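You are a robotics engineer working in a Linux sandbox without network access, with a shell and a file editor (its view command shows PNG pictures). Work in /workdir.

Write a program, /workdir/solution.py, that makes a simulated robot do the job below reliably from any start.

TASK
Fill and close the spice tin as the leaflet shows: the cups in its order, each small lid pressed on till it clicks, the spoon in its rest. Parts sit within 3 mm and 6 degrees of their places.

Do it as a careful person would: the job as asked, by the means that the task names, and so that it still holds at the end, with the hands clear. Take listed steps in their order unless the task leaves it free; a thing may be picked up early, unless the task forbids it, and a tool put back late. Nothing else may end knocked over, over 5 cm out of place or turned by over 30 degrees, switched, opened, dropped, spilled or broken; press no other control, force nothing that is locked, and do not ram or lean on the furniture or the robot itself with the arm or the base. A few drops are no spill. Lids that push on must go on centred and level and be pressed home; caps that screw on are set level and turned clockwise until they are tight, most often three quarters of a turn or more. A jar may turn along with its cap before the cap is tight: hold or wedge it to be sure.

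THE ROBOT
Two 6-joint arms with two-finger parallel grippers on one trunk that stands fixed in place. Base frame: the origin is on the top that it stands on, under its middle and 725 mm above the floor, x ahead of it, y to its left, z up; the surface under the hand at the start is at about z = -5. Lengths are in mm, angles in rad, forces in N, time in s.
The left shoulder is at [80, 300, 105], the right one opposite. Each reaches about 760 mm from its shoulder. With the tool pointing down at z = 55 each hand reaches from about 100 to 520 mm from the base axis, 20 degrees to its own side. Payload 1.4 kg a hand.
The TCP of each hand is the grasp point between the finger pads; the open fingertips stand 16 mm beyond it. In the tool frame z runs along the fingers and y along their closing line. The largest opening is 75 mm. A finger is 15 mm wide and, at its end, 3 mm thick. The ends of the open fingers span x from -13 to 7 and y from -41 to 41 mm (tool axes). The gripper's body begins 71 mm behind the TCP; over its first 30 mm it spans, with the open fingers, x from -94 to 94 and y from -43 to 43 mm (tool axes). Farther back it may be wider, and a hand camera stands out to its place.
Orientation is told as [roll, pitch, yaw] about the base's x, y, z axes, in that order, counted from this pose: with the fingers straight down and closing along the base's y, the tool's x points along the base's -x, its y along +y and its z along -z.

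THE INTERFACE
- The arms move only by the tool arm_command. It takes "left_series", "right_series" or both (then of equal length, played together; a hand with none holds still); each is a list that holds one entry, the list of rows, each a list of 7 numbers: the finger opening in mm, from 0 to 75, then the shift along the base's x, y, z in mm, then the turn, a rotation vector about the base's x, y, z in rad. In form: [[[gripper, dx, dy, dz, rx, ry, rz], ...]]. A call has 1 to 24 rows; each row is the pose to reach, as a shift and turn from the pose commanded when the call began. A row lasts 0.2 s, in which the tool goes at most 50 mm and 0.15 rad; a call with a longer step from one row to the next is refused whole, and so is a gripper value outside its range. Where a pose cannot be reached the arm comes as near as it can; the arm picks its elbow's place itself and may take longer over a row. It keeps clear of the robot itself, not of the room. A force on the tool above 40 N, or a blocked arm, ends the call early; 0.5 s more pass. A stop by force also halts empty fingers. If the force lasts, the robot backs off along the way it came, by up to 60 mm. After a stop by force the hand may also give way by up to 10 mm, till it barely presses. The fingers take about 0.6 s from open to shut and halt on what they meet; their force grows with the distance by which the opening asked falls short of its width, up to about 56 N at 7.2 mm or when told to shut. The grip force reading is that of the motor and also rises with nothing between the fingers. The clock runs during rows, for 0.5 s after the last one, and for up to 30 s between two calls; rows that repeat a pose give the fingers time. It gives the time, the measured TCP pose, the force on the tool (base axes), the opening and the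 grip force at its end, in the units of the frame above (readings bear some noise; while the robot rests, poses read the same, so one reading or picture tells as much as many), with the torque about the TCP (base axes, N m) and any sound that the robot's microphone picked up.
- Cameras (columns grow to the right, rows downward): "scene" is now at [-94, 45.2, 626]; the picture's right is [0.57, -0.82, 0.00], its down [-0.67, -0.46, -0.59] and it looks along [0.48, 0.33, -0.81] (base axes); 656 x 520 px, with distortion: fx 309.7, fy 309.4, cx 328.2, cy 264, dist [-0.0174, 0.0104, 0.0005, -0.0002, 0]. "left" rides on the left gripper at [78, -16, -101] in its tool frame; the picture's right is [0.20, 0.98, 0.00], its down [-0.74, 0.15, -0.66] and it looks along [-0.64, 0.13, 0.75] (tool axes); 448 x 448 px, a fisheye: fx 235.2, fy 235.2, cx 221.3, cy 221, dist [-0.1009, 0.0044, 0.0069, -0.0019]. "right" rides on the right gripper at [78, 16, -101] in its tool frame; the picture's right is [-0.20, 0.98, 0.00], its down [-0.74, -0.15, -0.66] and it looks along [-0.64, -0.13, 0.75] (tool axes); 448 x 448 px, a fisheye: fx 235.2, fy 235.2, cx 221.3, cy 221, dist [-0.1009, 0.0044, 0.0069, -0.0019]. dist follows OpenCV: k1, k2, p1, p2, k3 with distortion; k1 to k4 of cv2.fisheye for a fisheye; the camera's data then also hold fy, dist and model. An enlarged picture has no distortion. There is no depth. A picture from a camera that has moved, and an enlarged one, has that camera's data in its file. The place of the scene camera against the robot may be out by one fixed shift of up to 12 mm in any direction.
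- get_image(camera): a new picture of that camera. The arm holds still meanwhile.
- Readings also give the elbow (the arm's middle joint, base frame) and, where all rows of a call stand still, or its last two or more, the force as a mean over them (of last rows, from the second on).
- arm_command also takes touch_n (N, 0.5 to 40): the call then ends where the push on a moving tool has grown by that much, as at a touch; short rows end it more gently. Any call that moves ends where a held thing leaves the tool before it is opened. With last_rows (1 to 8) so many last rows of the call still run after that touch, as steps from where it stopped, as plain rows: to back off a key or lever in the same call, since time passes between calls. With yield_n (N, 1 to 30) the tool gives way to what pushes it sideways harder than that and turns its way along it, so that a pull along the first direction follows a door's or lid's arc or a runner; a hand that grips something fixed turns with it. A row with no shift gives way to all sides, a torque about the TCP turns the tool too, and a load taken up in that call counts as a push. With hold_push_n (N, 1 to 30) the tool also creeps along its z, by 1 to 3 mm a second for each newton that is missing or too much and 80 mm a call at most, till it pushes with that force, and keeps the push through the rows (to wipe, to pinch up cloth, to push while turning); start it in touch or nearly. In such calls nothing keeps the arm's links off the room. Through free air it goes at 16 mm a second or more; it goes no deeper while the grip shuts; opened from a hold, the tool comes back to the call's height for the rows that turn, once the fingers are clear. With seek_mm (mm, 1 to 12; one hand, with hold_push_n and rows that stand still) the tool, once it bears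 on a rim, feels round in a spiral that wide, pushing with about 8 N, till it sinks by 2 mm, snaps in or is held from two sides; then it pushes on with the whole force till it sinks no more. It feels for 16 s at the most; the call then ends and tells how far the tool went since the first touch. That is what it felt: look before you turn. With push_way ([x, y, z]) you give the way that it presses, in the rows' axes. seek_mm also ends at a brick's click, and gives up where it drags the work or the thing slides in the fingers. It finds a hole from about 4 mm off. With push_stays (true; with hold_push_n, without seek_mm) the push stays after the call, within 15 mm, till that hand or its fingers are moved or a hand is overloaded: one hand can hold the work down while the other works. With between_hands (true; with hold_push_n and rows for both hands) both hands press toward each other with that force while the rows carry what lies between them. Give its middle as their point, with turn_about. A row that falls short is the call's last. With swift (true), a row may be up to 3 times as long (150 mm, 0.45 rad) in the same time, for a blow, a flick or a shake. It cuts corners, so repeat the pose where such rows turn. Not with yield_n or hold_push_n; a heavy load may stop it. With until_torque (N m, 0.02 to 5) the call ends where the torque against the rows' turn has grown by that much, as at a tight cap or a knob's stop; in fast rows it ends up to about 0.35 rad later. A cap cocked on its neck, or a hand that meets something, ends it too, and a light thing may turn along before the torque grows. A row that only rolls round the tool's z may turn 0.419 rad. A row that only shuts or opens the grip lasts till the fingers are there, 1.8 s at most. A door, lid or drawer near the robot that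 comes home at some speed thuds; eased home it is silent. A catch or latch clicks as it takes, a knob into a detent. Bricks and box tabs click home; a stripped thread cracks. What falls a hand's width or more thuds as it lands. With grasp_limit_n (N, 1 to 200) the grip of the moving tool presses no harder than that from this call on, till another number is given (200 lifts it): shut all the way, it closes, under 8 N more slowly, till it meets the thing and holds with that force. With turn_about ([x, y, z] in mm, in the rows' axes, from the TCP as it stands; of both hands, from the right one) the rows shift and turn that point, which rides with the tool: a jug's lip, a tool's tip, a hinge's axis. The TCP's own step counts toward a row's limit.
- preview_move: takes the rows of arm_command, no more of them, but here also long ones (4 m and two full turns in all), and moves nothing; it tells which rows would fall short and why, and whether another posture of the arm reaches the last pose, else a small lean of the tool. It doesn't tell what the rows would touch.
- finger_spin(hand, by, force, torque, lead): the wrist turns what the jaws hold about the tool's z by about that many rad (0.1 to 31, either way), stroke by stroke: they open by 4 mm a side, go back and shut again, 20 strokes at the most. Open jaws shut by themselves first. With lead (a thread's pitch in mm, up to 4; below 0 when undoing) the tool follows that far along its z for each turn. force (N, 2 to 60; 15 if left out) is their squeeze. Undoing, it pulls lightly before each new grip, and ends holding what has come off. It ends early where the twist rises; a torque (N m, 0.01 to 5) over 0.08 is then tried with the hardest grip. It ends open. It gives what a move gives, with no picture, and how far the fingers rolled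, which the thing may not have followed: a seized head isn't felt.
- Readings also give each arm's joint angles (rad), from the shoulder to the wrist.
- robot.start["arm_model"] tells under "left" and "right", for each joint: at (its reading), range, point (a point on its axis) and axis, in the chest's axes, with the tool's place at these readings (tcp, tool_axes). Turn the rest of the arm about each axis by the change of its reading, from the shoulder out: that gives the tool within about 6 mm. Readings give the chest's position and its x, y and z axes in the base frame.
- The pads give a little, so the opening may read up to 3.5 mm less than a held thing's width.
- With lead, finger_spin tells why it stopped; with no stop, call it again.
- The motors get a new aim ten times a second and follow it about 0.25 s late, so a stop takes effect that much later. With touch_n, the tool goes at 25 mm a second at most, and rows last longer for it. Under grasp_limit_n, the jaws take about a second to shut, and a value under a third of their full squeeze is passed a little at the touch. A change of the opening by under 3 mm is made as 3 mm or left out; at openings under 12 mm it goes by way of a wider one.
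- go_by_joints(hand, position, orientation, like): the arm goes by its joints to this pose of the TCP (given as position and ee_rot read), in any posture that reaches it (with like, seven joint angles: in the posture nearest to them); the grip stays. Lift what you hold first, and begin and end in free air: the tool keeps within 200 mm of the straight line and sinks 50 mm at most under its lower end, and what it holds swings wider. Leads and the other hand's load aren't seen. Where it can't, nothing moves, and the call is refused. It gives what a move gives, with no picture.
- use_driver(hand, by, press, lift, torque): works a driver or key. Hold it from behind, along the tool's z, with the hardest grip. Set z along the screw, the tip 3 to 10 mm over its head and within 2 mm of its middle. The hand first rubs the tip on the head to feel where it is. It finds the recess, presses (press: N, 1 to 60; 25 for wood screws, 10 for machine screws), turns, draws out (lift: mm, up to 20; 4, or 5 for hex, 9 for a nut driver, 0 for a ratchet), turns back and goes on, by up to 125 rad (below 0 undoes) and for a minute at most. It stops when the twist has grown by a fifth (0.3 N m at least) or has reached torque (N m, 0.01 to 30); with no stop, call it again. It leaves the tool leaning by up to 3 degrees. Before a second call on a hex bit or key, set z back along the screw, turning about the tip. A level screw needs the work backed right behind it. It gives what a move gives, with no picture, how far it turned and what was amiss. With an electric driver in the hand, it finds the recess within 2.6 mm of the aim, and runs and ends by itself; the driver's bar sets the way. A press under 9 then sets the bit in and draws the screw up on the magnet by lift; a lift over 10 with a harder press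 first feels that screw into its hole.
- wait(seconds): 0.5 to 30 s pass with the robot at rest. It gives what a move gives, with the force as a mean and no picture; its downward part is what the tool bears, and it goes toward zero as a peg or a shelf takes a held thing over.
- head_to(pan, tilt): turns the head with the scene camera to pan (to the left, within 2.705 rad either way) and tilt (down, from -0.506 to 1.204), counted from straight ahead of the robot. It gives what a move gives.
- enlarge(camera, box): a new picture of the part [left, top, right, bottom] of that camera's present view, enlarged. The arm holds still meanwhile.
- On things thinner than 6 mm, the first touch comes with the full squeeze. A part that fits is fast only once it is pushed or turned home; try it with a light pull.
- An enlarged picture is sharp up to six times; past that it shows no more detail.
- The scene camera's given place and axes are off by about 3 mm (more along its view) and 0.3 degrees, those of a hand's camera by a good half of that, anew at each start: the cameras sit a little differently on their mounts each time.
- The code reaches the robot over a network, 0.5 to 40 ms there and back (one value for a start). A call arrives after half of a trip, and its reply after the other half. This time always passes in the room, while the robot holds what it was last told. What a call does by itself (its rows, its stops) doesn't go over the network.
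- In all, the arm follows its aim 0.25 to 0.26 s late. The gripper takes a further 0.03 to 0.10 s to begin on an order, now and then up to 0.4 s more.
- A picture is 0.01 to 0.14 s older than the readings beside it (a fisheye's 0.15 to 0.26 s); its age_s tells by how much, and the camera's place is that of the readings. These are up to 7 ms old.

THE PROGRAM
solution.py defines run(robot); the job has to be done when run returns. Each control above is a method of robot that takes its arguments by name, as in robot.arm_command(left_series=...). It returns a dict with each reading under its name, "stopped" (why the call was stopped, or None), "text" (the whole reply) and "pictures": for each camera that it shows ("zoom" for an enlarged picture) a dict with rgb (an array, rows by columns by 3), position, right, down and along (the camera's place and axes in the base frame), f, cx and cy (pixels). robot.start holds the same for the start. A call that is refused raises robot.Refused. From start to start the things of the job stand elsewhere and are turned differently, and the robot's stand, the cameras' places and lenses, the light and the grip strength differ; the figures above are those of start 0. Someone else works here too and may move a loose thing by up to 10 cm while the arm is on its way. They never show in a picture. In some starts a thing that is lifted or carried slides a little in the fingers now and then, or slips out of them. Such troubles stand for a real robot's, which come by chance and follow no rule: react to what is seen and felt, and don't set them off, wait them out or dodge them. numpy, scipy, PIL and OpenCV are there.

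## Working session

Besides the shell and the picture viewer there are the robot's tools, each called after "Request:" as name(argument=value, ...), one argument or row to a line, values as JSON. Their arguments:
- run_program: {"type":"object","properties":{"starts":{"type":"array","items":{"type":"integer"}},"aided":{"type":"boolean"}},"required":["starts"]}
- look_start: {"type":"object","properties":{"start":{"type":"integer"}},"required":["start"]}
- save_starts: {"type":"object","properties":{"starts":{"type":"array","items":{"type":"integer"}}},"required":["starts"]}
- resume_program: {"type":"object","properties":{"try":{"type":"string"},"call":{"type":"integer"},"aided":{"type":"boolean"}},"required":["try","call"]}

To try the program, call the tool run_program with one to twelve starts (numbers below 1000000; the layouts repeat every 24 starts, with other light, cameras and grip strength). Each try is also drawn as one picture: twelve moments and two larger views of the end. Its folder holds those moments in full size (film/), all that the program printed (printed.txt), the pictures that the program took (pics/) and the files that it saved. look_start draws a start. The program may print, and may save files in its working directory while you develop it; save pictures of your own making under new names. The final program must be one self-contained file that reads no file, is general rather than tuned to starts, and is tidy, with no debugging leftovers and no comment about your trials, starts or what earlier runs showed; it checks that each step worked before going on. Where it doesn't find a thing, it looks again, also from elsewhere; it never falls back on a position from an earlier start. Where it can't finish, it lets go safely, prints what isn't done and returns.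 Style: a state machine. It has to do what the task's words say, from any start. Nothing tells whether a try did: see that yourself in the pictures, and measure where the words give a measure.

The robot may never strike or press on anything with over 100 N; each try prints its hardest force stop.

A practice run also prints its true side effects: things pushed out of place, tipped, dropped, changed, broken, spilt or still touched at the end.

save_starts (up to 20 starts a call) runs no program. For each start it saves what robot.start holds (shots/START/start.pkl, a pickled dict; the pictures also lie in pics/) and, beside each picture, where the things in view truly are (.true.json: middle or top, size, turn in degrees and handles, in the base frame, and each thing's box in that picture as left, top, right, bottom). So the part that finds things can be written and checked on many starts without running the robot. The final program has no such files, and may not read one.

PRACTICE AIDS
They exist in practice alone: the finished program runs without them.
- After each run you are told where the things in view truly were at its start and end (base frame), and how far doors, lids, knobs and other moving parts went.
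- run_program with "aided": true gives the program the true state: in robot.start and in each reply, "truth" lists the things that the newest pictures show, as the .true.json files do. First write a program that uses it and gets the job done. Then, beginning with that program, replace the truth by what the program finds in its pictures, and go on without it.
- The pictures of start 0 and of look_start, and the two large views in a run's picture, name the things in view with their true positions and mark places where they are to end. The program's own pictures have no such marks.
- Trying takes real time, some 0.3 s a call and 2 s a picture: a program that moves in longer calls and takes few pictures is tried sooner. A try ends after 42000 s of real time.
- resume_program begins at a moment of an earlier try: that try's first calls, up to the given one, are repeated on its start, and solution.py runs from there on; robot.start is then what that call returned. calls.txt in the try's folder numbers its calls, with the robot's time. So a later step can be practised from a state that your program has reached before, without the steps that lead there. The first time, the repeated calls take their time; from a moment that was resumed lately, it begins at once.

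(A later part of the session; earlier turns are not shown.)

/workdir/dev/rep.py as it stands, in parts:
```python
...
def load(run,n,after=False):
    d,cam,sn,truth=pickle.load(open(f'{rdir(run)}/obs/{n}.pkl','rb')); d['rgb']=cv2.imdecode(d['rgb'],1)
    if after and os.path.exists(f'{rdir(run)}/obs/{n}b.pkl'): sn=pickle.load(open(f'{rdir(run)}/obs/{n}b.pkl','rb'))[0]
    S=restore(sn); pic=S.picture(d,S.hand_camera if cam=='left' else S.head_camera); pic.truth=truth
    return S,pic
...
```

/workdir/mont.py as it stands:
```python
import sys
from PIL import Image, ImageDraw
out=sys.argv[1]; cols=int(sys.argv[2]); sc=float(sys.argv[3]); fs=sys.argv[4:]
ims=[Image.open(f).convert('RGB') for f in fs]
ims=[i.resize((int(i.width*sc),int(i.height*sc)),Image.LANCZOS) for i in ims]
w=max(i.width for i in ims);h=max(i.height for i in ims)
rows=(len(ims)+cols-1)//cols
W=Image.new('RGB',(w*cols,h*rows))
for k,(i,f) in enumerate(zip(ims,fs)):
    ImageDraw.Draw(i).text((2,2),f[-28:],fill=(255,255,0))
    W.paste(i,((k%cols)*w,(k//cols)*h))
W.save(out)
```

View /workdir/pics/a.png

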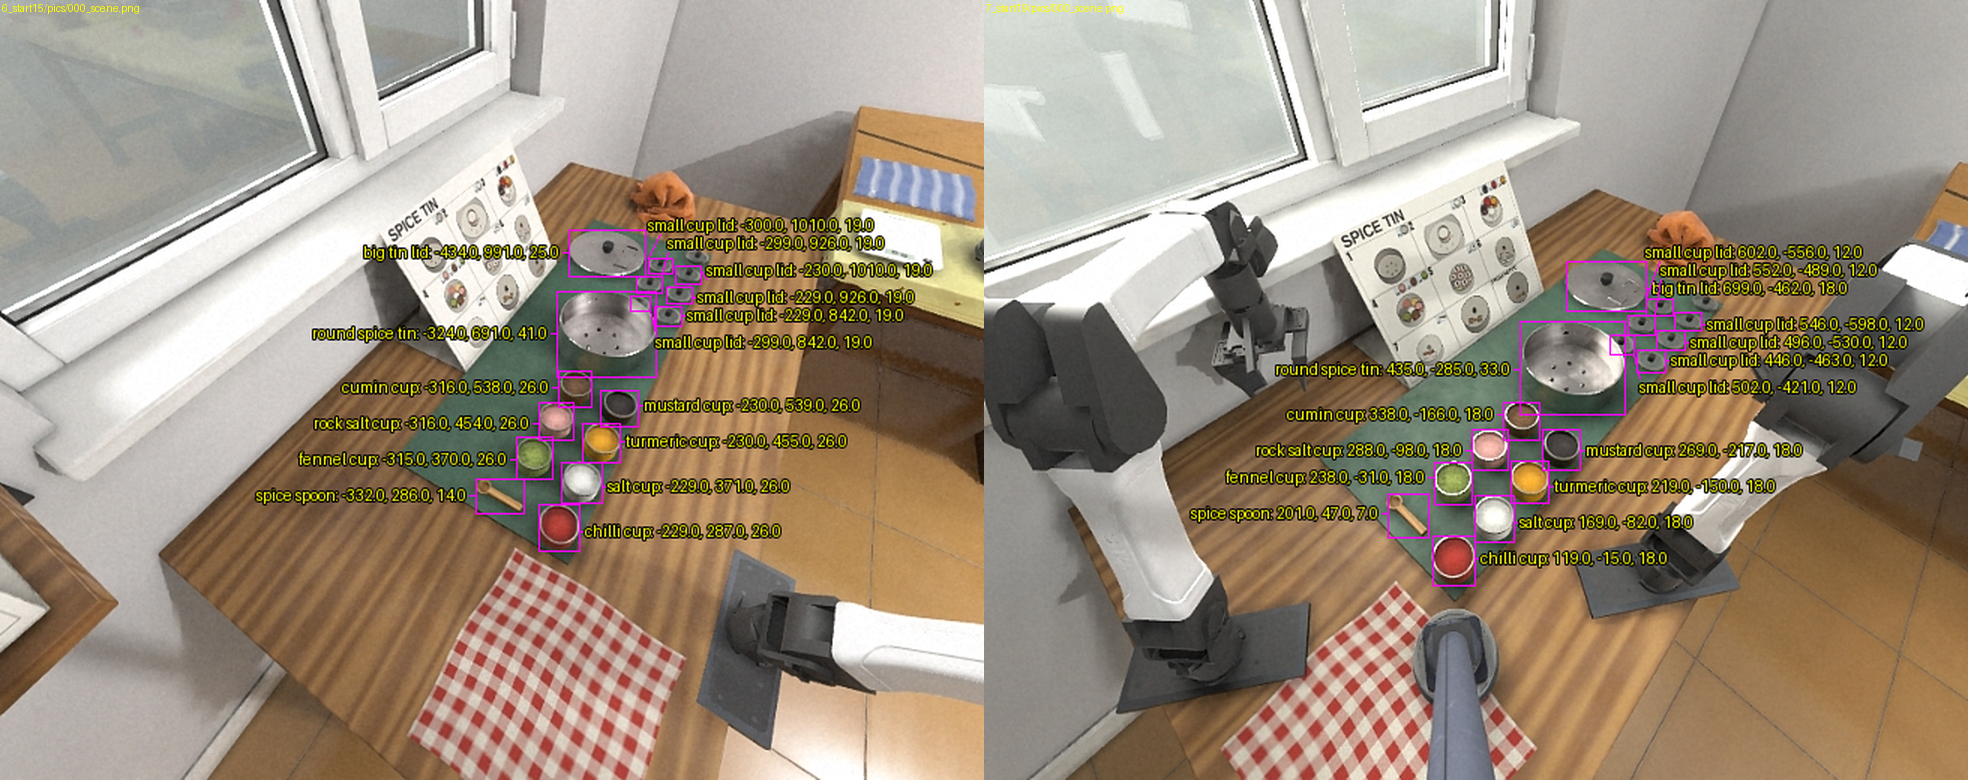

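View /workdir/runs/025_start15/film.png

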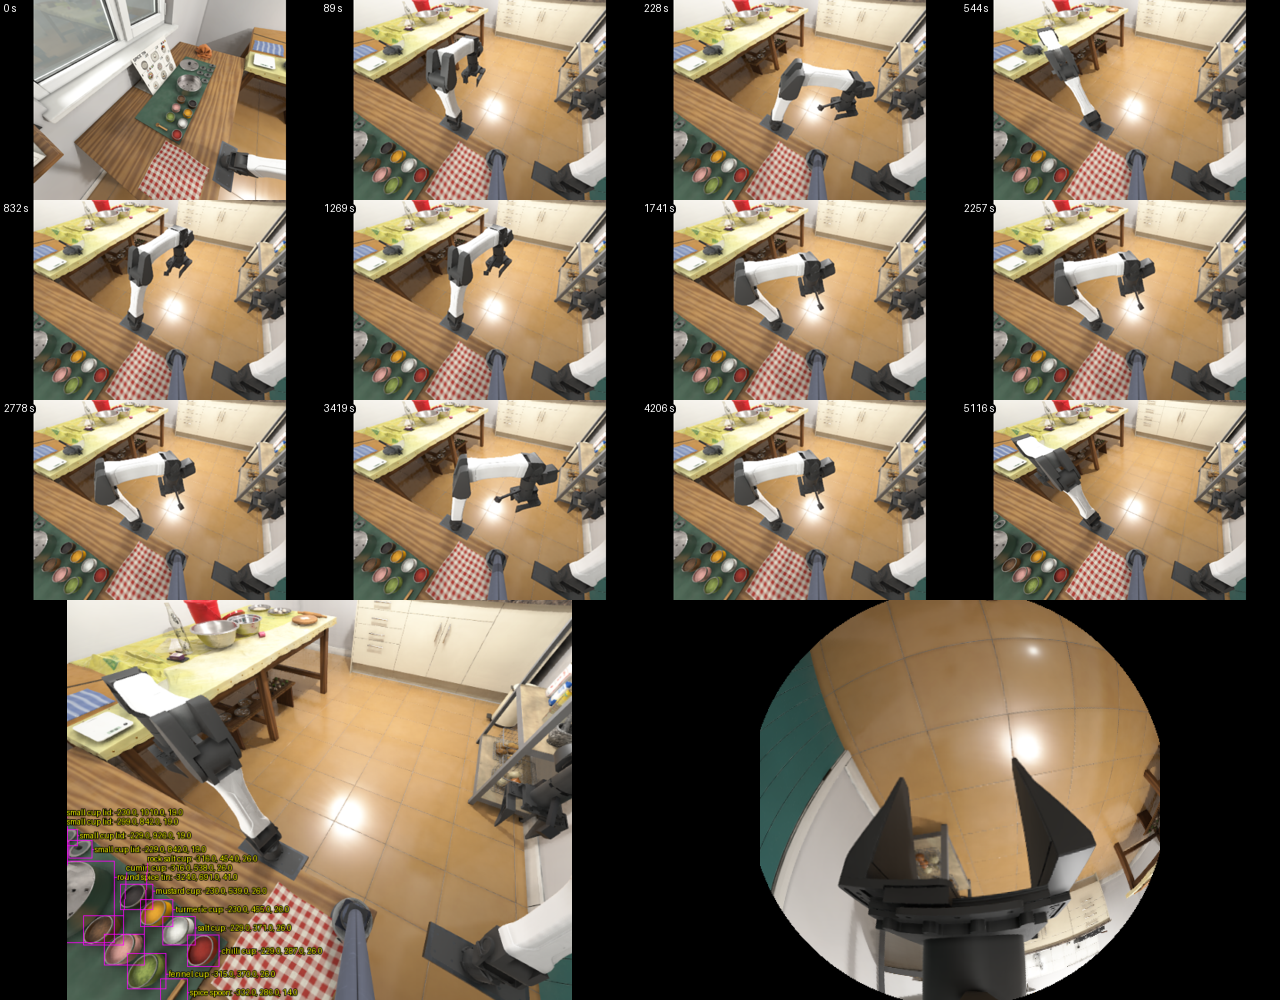

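View /workdir/runs/025_start19/film.png

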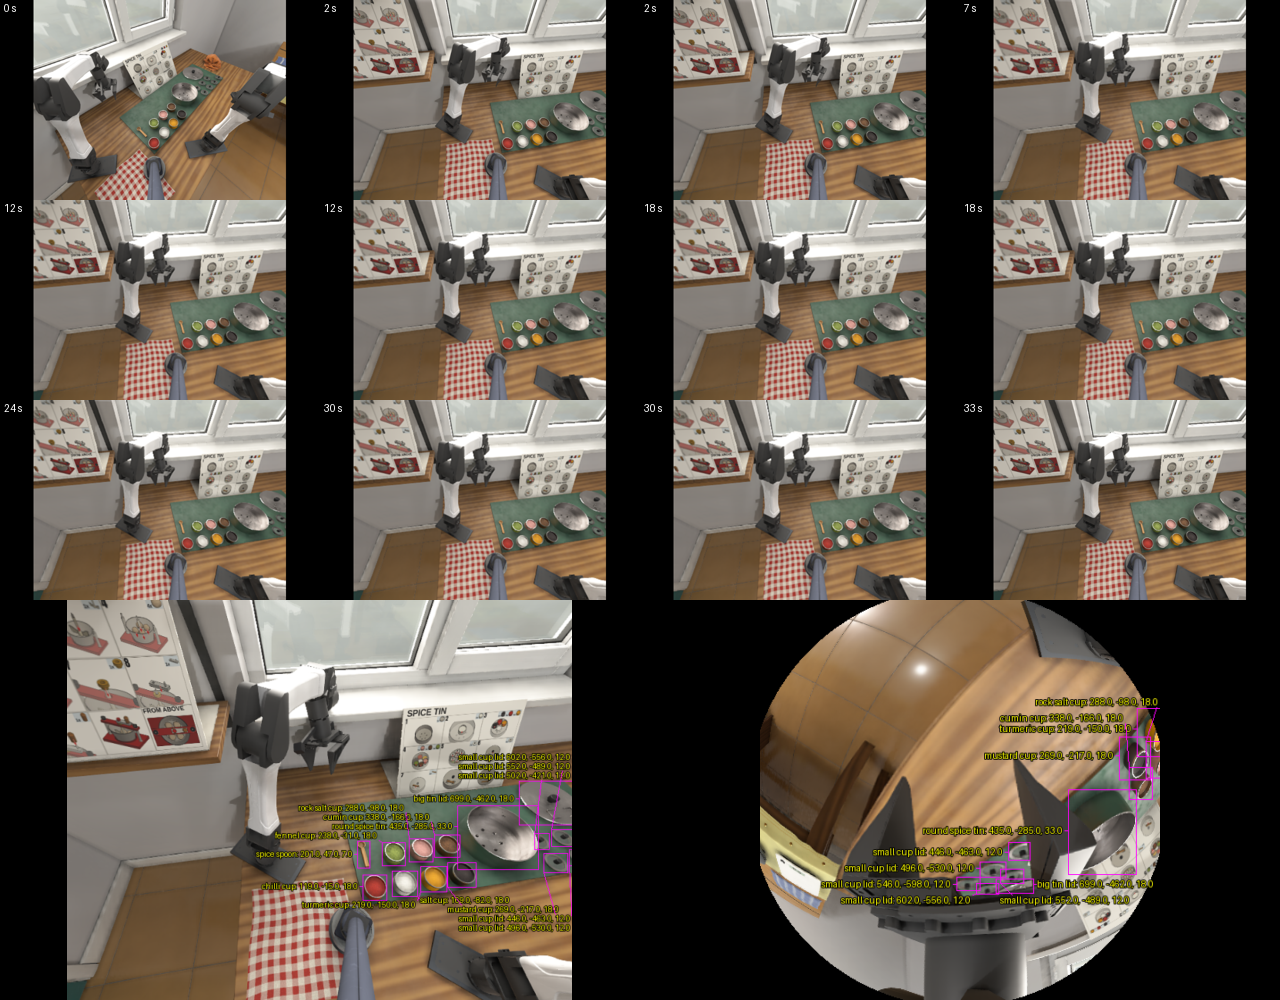

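Request:
save_starts(
  starts=[39,63,87,111,43,67,91,115,23,47,71,34,58,82,40,64,88,19,15,105],
)

```text
shots/39: start.pkl, pics/000_scene.true.json, pics/000_right.true.json, pics/000_left.true.json
shots/63: start.pkl, pics/000_scene.true.json, pics/000_right.true.json, pics/000_left.true.json
shots/87: start.pkl, pics/000_scene.true.json, pics/000_right.true.json, pics/000_left.true.json
shots/111: start.pkl, pics/000_scene.true.json, pics/000_right.true.json, pics/000_left.true.json
shots/43: start.pkl, pics/000_scene.true.json, pics/000_right.true.json, pics/000_left.true.json
shots/67: start.pkl, pics/000_scene.true.json, pics/000_right.true.json, pics/000_left.true.json
shots/91: start.pkl, pics/000_scene.true.json, pics/000_right.true.json, pics/000_left.true.json
shots/115: start.pkl, pics/000_scene.true.json, pics/000_right.true.json, pics/000_left.true.json
shots/23: start.pkl, pics/000_scene.true.json, pics/000_right.true.json, pics/000_left.true.json
shots/47: start.pkl, pics/000_scene.true.json, pics/000_right.true.json, pics/000_left.true.json
shots/71: start.pkl, pics/000_scene.true.json, pics/000_right.true.json, pics/000_left.true.json
shots/34: start.pkl, pics/000_scene.true.json, pics/000_right.true.json, pics/000_left.true.json
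shots/58: start.pkl, pics/000_scene.true.json, pics/000_right.true.json, pics/000_left.true.json
start 82: the simulator could not run this start; take another
start 40: the simulator could not run this start; take another
start 64: the simulator could not run this start; take another
start 88: the simulator could not run this start; take another
shots/19: start.pkl, pics/000_scene.true.json, pics/000_right.true.json, pics/000_left.true.json
shots/15: start.pkl, pics/000_scene.true.json, pics/000_right.true.json, pics/000_left.true.json
shots/105: start.pkl, pics/000_scene.true.json, pics/000_right.true.json, pics/000_left.true.json
```

```bash
cd /workdir && cat > dev/t34.py <<'P'
import pickle,json,glob,sys,numpy as np
rows=[]
for d in glob.glob('/workdir/shots/*'):
    n=int(d.split('/')[-1])
    if sys.argv[1:] and n not in map(int,sys.argv[1:]): continue
    s=pickle.load(open(d+'/start.pkl','rb')); T=json.load(open(d+'/pics/000_scene.true.json'))
    if isinstance(T,dict): T=[v for v in T.values() if isinstance(v,list)][0]
    t=[t for t in T if t['name'].startswith('round')]
    t=t[0] if t else {}
    rows.append((n%24,n,t.get('centre'),t.get('yaw',0)+90,s['head pan, tilt'],np.round(s['left_position']).astype(int).tolist(),np.round(s['right_position']).astype(int).tolist()))
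for r in sorted(rows): print(*r)
P
python3 dev/t34.py | sed 's/\.0\b//g; s/,//g'
```

```text
0 0 [268 364 36] -1 [0.6 0.944] [400 298 115] [398 -298 131]
0 24 [268 364 33] -1 [0.654 0.986] [399 298 115] [398 -298 131]
0 48 [268 364 41] -1 [0.531 0.897] [400 298 116] [398 -298 131]
0 72 [268 364 36] -1 [0.689 0.984] [400 298 115] [398 -298 131]
0 96 [268 364 33] -1 [0.642 1] [399 298 115] [398 -298 131]
0 120 [268 364 38] -1 [0.545 1.066] [400 298 115] [398 -298 131]
1 1 [316 338 39] -12 [0.539 1.084] [86 642 132] [398 -298 131]
2 2 [314 297 38] -13 [0.56 0.979] [158 540 126] [398 -298 130]
3 3 [297 372 40] -8 [0.415 1.03] [399 298 124] [398 -298 130]
3 27 [297 372 40] -8 [0.592 0.976] [398 298 124] [397 -298 130]
3 51 [297 372 37] -8 [0.7 1.089] [398 298 124] [397 -298 130]
3 75 [297 372 36] -8 [0.625 1.089] [399 298 124] [397 -298 130]
3 99 [297 372 34] -8 [0.604 1.075] [398 298 124] [398 -298 130]
3 123 [297 372 39] -8 [0.609 0.939] [399 298 124] [398 -298 130]
4 4 [303 321 34] -10 [0.585 1.042] [399 298 114] [398 -298 131]
5 5 [280 341 32] -3 [0.417 0.922] [397 298 132] [398 -298 131]
5 29 [280 341 36] -3 [0.482 0.962] [397 298 132] [398 -298 131]
5 53 [280 341 39] -3 [0.525 1.012] [398 298 132] [397 -298 131]
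5 77 [280 341 39] -3 [0.578 1.101] [397 298 132] [397 -298 131]
5 101 [280 341 35] -3 [0.539 0.944] [398 298 132] [398 -298 131]
5 125 [280 341 34] -3 [0.635 1.101] [398 298 132] [397 -298 131]
6 6 [281 346 35] -6 [0.658 0.951] [399 298 128] [398 -298 131]
6 30 [281 346 39] -6 [0.464 0.908] [399 298 128] [398 -298 131]
6 54 [281 346 38] -6 [0.641 1.016] [399 297 128] [398 -298 131]
6 78 [281 346 36] -6 [0.674 1.005] [399 298 129] [398 -298 130]
6 102 [281 346 40] -6 [0.452 1.004] [399 298 128] [398 -298 131]
6 126 [281 346 38] -6 [0.661 1.047] [399 297 128] [398 -298 131]
7 7 [325 351 35] -12 [0.588 1.004] [399 298 127] [397 -298 130]
8 8 [286 302 33] -12 [0.405 1.011] [159 540 131] [398 -298 131]
9 9 [375 360 38] -8 [0.476 0.885] [84 552 133] [399 -298 131]
9 105 [262 275 36] -8 [0.382 0.96] [398 298 133] [398 -298 131]
10 34 [-216 551 40] 184 [1.887 1.077] [400 298 117] [399 -298 131]
10 58 [-216 551 37] 184 [1.588 1.093] [400 298 122] [400 -298 131]
11 11 [278 291 33] -7 [0.585 1.098] [398 298 124] [398 -298 132]
15 15 [-324 691 41] 180 [2.121 0.944] [398 298 132] [398 -298 131]
15 39 [-324 691 39] 180 [1.728 0.852] [398 298 131] [398 -298 131]
15 63 [267 358 31] 0 [0.616 1.023] [398 298 136] [398 -298 131]
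15 87 [-324 691 41] 180 [2.098 0.967] [398 298 132] [399 -298 131]
15 111 [267 358 33] 0 [0.545 0.972] [398 298 131] [398 -298 131]
19 19 [435 -285 33] 37 [-0.171 0.897] [388 220 131] [158 -539 131]
19 43 [435 -285 35] 37 [-0.283 0.99] [388 220 135] [158 -539 131]
19 67 [435 -285 38] 37 [-0.478 0.974] [388 220 131] [158 -539 131]
19 91 [435 -285 37] 37 [-0.293 1.038] [389 220 131] [158 -539 131]
19 115 [435 -285 40] 37 [-0.237 0.993] [389 220 131] [158 -539 131]
23 23 [261 377 41] -3 [0.524 0.96] [398 298 132] [400 -298 130]
23 47 [261 377 36] -3 [0.567 1.094] [397 298 131] [400 -298 131]
23 71 [261 377 34] -3 [0.585 1.061] [397 298 132] [399 -298 130]
```

```bash
cd /workdir
python3 - <<'P'
import pickle,json,numpy as np
s=pickle.load(open('shots/19/start.pkl','rb'))
print(s.keys()); print({k:(v if k!='rgb' else v.shape) for k,v in s['pictures']['scene'].items()})
for h in ('left','right'):
    m=s['arm_model'][h]
    for j in m['joints']: print(h,j)
    print({k:v for k,v in m.items() if k!='joints'})
import glob
for f in glob.glob('shots/*/pics/*.true.json'):
    T=json.load(open(f)); T=T if isinstance(T,list) else [v for v in T.values() if isinstance(v,list)][0]
    b=[t for t in T if 'board' in t['name'] or 'leaf' in t['name']]
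    if len(b)>1: print(f,b); break
P
grep -o "{'name': 'green work[^}]*}" runs/024_start96/texts.txt | head -1; grep -o "{'name': '[a-z ]*lea[^}]*}" runs/024_start96/texts.txt | head -1
python3 mont.py pics/a.png 3 1 shots/34/pics/000_scene.png shots/58/pics/000_scene.png shots/67/pics/000_scene.png
```

```text
dict_keys(['stopped', 'text', 'time_s', 'left_position', 'left_ee_rot', 'left_ft_force', 'left_moment', 'left_opening', 'left_grip_force', 'left_joint angles', 'left_elbow', 'right_position', 'right_ee_rot', 'right_ft_force', 'right_moment', 'right_opening', 'right_grip_force', 'right_joint angles', 'right_elbow', 'chest position', 'chest axes', 'head pan, tilt', 'pictures', 'arm_model'])
{'position': array([-78. , -14.2, 630. ]), 'right': array([-0.1698, -0.9855,  0.    ]), 'down': array([-0.7698,  0.1326, -0.6244]), 'along': array([ 0.6153, -0.106 , -0.7811]), 'f': 286.2, 'cx': 328.2, 'cy': 264.0, 'fy': 285.9, 'dist': array([-0.0174,  0.0104,  0.0005, -0.0002,  0.    ]), 'model': 'radial', 'age_s': 0.026, 'rgb': (520, 656, 3)}Traceback (most recent call last):
  File "<stdin>", line 6, in <module>
KeyError: 'joints'
```

View /workdir/pics/a.png

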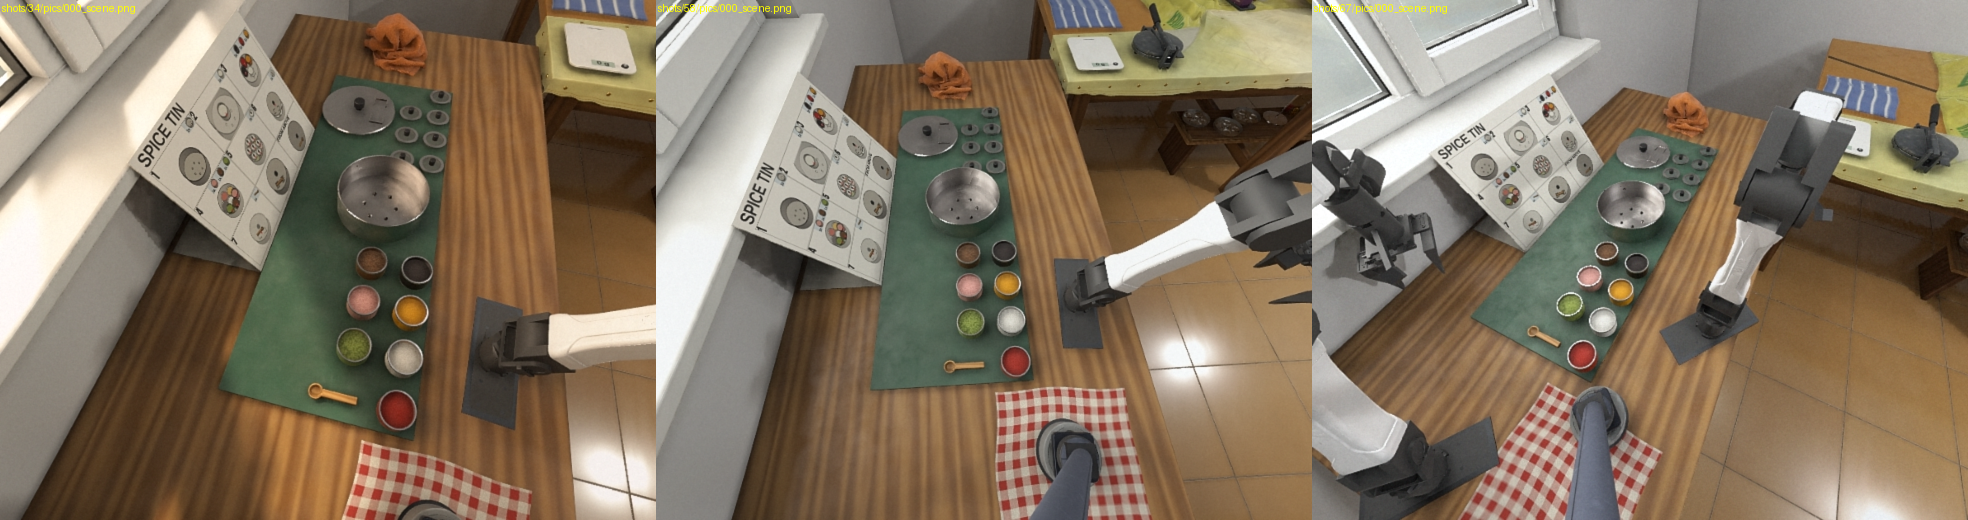

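```bash
cd /workdir; wc -l src/*.py; cat build.sh; ls dev
```

```text
  254 src/a_geometry.py
  583 src/b_sight.py
  208 src/c_plan.py
  153 src/d_robot.py
  449 src/e_task.py
 1647 total
#!/bin/bash
# build.sh [dev [extra.py]]
cd /workdir
python3 - "$@" <<'P'
import sys,glob
s='\n\n'.join(open(f).read() for f in sorted(glob.glob('src/*.py')))
open('dev/sol.py','w').write(s+open('dev/hook.py').read())
if sys.argv[1:]: s="import os; os.environ['OMP_NUM_THREADS']=os.environ['OPENBLAS_NUM_THREADS']='1'\n"+s+open('dev/hook.py').read()+''.join(open(f).read() for f in sys.argv[2:])
open('solution.py','w').write(s)
P
python3 -c "import solution" && wc -l solution.py
__pycache__
basic.py
crop.py
e30.py
e31.py
e32.py
e33.py
e34.py
e35.py
ed.py
ev.py
fit.py
fit1.pkl
geo.py
hook.py
o_cal.py
o_f.py
o_k.py
o_skip.py
rec.pkl
rep.py
sol.py
t1.py
t10.py
t11.py
t12.py
t13.py
t14.py
t15.py
t16.py
t17.py
t18.py
t19.py
t2.py
t20.py
t21.py
t22.py
t23.py
t24.py
t25.py
t26.py
t27.py
t28.py
t29.py
t3.py
t30.py
t31.py
t32.py
t33.py
t34.py
t4.py
t5.py
t6.py
t7.py
t8.py
t9.py
t9b.py
v1_solution.py
```

```bash
cd /workdir; cat src/a_geometry.py
```

```text
"""Fills and closes the spice tin as its leaflet shows.

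The head camera finds the parts. One Kalman filter then keeps their poses, the errors of the arm
and the seats of both cameras, and is corrected by fitting the parts' edges to every picture.
A state machine takes each part, aligns it by sight, sets or presses it home and checks it.

Lengths are in mm and angles in rad. The work frame is the base frame with z = 0 on the mat.
The hand frame has its origin at the TCP, x away from the camera and z towards the wrist.
"""
import re
from contextlib import suppress
from dataclasses import dataclass, field
from enum import Enum, auto
from itertools import product

import cv2
import numpy as np
from scipy.optimize import linear_sum_assignment
from scipy.spatial import ConvexHull

# ---------------------------------------------------------------- rigid motions

UP = np.array([0.0, 0.0, 1.0])
DEG = np.pi / 180


def shift(x=0.0, y=0.0, z=0.0):
    pose = np.eye(4)
    pose[:3, 3] = x, y, z
    return pose


def turn(x=0.0, y=0.0, z=0.0):
    """The turn by this rotation vector."""
    pose = np.eye(4)
    pose[:3, :3] = cv2.Rodrigues(np.array([x, y, z], float))[0]
    return pose


def motion(six):
    return shift(*six[:3]) @ turn(*six[3:])


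def inverse(pose):
    back = np.eye(4)
    back[:3, :3] = pose[:3, :3].T
    back[:3, 3] = -pose[:3, 3] @ pose[:3, :3]
    return back


def carry(pose, points):
    return np.asarray(points, float) @ pose[:3, :3].T + pose[:3, 3]


def difference(target, source):
    """The shift and the rotation vector, in the outer axes, that lead from source to target."""
    spin = cv2.Rodrigues(target[:3, :3] @ source[:3, :3].T)[0].ravel()
    return np.r_[target[:3, 3] - source[:3, 3], spin]


def displaced(pose, six):
    """The pose shifted, and turned about its own origin, in the outer axes."""
    moved = turn(*six[3:]) @ pose
    moved[:3, 3] = pose[:3, 3] + six[:3]
    return moved


def heading(pose):
    return np.arctan2(-pose[0, 1], pose[1, 1])


def slant(pose):
    return np.arccos(np.clip(pose[2, 2], -1, 1))


def unit(vectors):
    return vectors / (np.linalg.norm(vectors, axis=-1, keepdims=True) + 1e-12)


def circle(radius, z, count):
    angles = np.arange(count) * 2 * np.pi / count
    return np.c_[radius * np.cos(angles), radius * np.sin(angles), np.full(count, float(z))]


# ---------------------------------------------------------------- the left arm and its hand

SHOULDER = np.array([60.0, 300.0, 105.0])
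SHOULDER_OFFSET, UPPER_ARM, WRIST_DROP, REACH = 20.0, 264.0, 74.04, 740.0
FOREARM, FOREARM_BEND = np.hypot(245, 60), np.arctan2(60, 245)
WRIST = np.array([44.0, 0.0, 166.3])
JOINT_RANGE = np.array([[-2.583, 3.019], [-1.536, 2.059], [0.6, 3.054],
                        [-1.536, 1.536], [0.035, 3.107], [-2.059, 2.059]])
CAMERA_SEAT = motion([-78.42, -15.28, 100.8, 1.6353, 2.0068, 0.751])
WIDE_OPEN = 75.0
TIP = -16.0


def links(q):
    """The frames of the shoulder, the elbow, the wrist's pitch joint and the hand."""
    shoulder = shift(*SHOULDER) @ turn(z=-q[0]) @ shift(x=SHOULDER_OFFSET) @ turn(y=q[1])
    elbow = shoulder @ shift(z=UPPER_ARM) @ turn(y=q[2] - FOREARM_BEND)
    pitch = elbow @ shift(z=FOREARM) @ turn(y=q[3] + FOREARM_BEND - np.pi)
    hand = pitch @ shift(z=-WRIST_DROP) @ turn(x=q[4] - np.pi / 2) @ turn(z=q[5]) @ shift(*-WRIST)
    return shoulder, elbow, pitch, hand


def joints_for(hand):
    """The joint angles for one or many poses of the hand; too far away, the elbow is straight."""
    x, y, z = (hand[..., :3, :3] @ WRIST + hand[..., :3, 3] - SHOULDER).T
    bearing = np.arctan2(y, x)
    ahead, left, up = np.moveaxis(hand[..., :3, :3], (-2, -1), (0, 1))
    across = left * np.cos(bearing) - ahead * np.sin(bearing)
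    pitch = np.arctan2(ahead[2] * np.cos(bearing) + left[2] * np.sin(bearing), up[2])
    out = np.hypot(x, y) - SHOULDER_OFFSET + WRIST_DROP * np.sin(pitch)
    high = z + WRIST_DROP * np.cos(pitch)
    cosine = (out ** 2 + high ** 2 - UPPER_ARM ** 2 - FOREARM ** 2) / (2 * UPPER_ARM * FOREARM)
    bend = np.arccos(np.clip(cosine, -1, 1))
    rise = np.arctan2(out, high) - np.arctan2(np.sin(bend), UPPER_ARM / FOREARM + np.cos(bend))
    elbow = bend + FOREARM_BEND
    return np.array([-bearing, rise, elbow, pitch + np.pi - rise - elbow,
                     np.arccos(np.clip(across[2], -1, 1)), np.arctan2(across[0], across[1])]).T


def finger_span(z):
    """The near and the far edge of a finger at this height of the hand frame."""
    return -5.2 - 0.08 * (z - TIP), 6.4 + 0.83 * (z - TIP)


def finger_points(opening, side, heights, across=2):
    """Points on the inner and the outer face of a finger at these heights of the hand frame."""
    points = []
    for z in heights:
        thickness = np.interp(z, [TIP, 0, 12, 25, 50, 70], [2.7, 4.3, 6.3, 11.5, 27, 27])
        for x in np.linspace(*finger_span(z), across):
            points += [(x, side * opening / 2, z), (x, side * (opening / 2 + thickness), z)]
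    return np.array(points)


def corners(xs, ys, zs):
    return np.array(list(product(xs, ys, zs)), float)


HAND_BODY = corners((-8, 43, 94), (-45, 0, 45), (71, 101))
HAND_CAMERA = carry(CAMERA_SEAT, corners((-14, 14), (-14, 14), (-26, 2)))
HAND_BULK = np.vstack([HAND_BODY, HAND_CAMERA])


# ---------------------------------------------------------------- the parts

@dataclass
class Edge:
    """A curve on a part. A rounded one shows only where it is the part's outline."""
    points: np.ndarray
    steps: np.ndarray
    outward: np.ndarray
    rounding: np.ndarray
    weight: np.ndarray

    def seen_from(self, eye):
        """Where the points appear from there, and which of them are edges at all."""
        side = unit(np.cross(self.steps, eye - self.points))
        facing = (side * self.outward).sum(1)
        return (self.points + (self.rounding * np.sign(facing))[:, None] * side,
                (self.rounding == 0) | (np.abs(facing) > 0.7))


def edge(points, steps, outward, rounding, weight):
    ones = np.ones(len(points))
    return Edge(points, steps * ones[:, None], unit(outward * ones[:, None]),
                rounding * ones, weight * ones)


def ring(radius, z, weight=1.0, rounding=0.0, at=(0, 0, 0), facing=1):
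    points = circle(radius, 0, max(20, int(np.pi * radius)))
    steps = (np.roll(points, -1, 0) - np.roll(points, 1, 0)) / 2
    return edge(points + at + z * UP, steps, unit(points) + facing * UP, rounding, weight)


def line(start, end, weight=1.0, rounding=0.0, outward=UP):
    span = np.subtract(end, start)
    count = max(3, int(np.linalg.norm(span) / 1.5))
    points = start + np.outer(np.arange(count) + 0.5, span / count)
    return edge(points, span / count, np.array(outward, float), rounding, weight)


def joined(edges):
    return Edge(*(np.concatenate(column) for column in zip(*(vars(e).values() for e in edges))))


@dataclass(eq=False)
class Shape:
    """A kind of part, with its origin under the middle of its key circle."""
    radius: float
    height: float
    key: tuple             # radius and height of the circle by which it is found
    edges: Edge
    tubes: list            # its solid: x, inner radius, outer radius, bottom, top
    period: float = 0.0    # the turn after which it looks the same; 0 if it is round
    marks: Edge = None     # the edges that tell its spin
    sure_match: float = 0.62
    floors: tuple = (0, 14, 36)    # the heights at which it is sought once it has been lost


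CUP_HEIGHT, FILL_HEIGHT, TIN_HEIGHT, TIN_FLOOR, TIN_INSIDE = 34.0, 24.0, 64.0, 4.0, 91.0
SMALL_PLUG, BIG_PLUG, BIG_LID_TOP = 5.0, 6.0, 11.0
STUD_CIRCLE, CUP_CIRCLE, LEAFLET_X = 34.64, 60.0, 215.0
REST_X, REST_TOP, SPOON_MIDDLE = -52.0, 15.0, -29.0


def stud_edges():
    return [ring(4.6, TIN_FLOOR + 1, 0.6, at=at) for at in circle(STUD_CIRCLE, 0, 6)]


def rest_edges():
    edges = []
    for end, (wide, long) in product((-1, 1), ((14.9, 44.3), (17.2, 46.6))):
        path = [(REST_X + x, end * y, REST_TOP)
                for x, y in ((-wide, 18), (-wide, long), (wide, long), (wide, 18))]
        edges += [line(a, b, 0.7) for a, b in zip(path, path[1:])]
    return edges


def handle_edges():
    edges = []
    for rise in (-1, 1):
        z = 5.6 + 3.8 * rise
        edges += [line((-67, 3.5 * side, z), (-14, 3.5 * side, z), 1.0, 2.0, (0, side, rise))
                  for side in (-1, 1)]
        edges.append(line((-68, -3, z), (-68, 3, z), 2.0, 2.0, (-1, 0, rise)))
    return edges


TIN = Shape(94, TIN_HEIGHT, (92.5, TIN_HEIGHT),
            joined([ring(94, 62.8, 0.7), ring(92.8, TIN_HEIGHT), ring(TIN_INSIDE, TIN_HEIGHT),
                    ring(TIN_INSIDE, TIN_FLOOR, 0.3), *stud_edges()]),
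            [(0, TIN_INSIDE, 93.2, 0, TIN_HEIGHT)], 60 * DEG, joined(stud_edges()), floors=(0,))
CUP = Shape(29, CUP_HEIGHT, (28, CUP_HEIGHT),
            joined([ring(29, CUP_HEIGHT), ring(26.8, CUP_HEIGHT), ring(29, 30, 0.7),
                    ring(26.8, FILL_HEIGHT, 0.3), ring(29, 5, 0.5)]),
            [(0, 26.8, 29, FILL_HEIGHT, CUP_HEIGHT), (0, 0, 29, 0, FILL_HEIGHT)])
SMALL_LID = Shape(28.6, 21, (28.6, 8),
                  joined([ring(28.6, 8), ring(21.9, 8), ring(4.8, 19.2, 1.0, 2.0),
                          ring(4.7, 8.8, 0.5, 2.0, facing=-1)]),
                  [(0, 0, 28.6, SMALL_PLUG, 8), (0, 0, 6.4, 8, 20)],
                  sure_match=0.78, floors=(0, 14, 36, 46))
BIG_LID = Shape(95, 33, (94.5, 9.5),
                joined([ring(95, 8.5), ring(93.3, BIG_LID_TOP, 0.7), ring(11.8, 31, 1.5, 2.0),
                        *rest_edges()]),
                [(0, 0, 94, BIG_PLUG, 10), (0, 0, 13, 17, 32)], 2 * np.pi, joined(rest_edges()))
SPOON = Shape(12, 11, (11, 11),
              joined([ring(12, 11), ring(10, 11, 0.5), *handle_edges()]),
              [(0, 0, 9, 0, 10)] + [(x, 0, 4.5, 1, 10) for x in range(-64, -10, 8)],
              2 * np.pi, joined(handle_edges()), sure_match=0.7, floors=(0, 69))
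SHAPES = TIN, CUP, SMALL_LID, BIG_LID, SPOON
```

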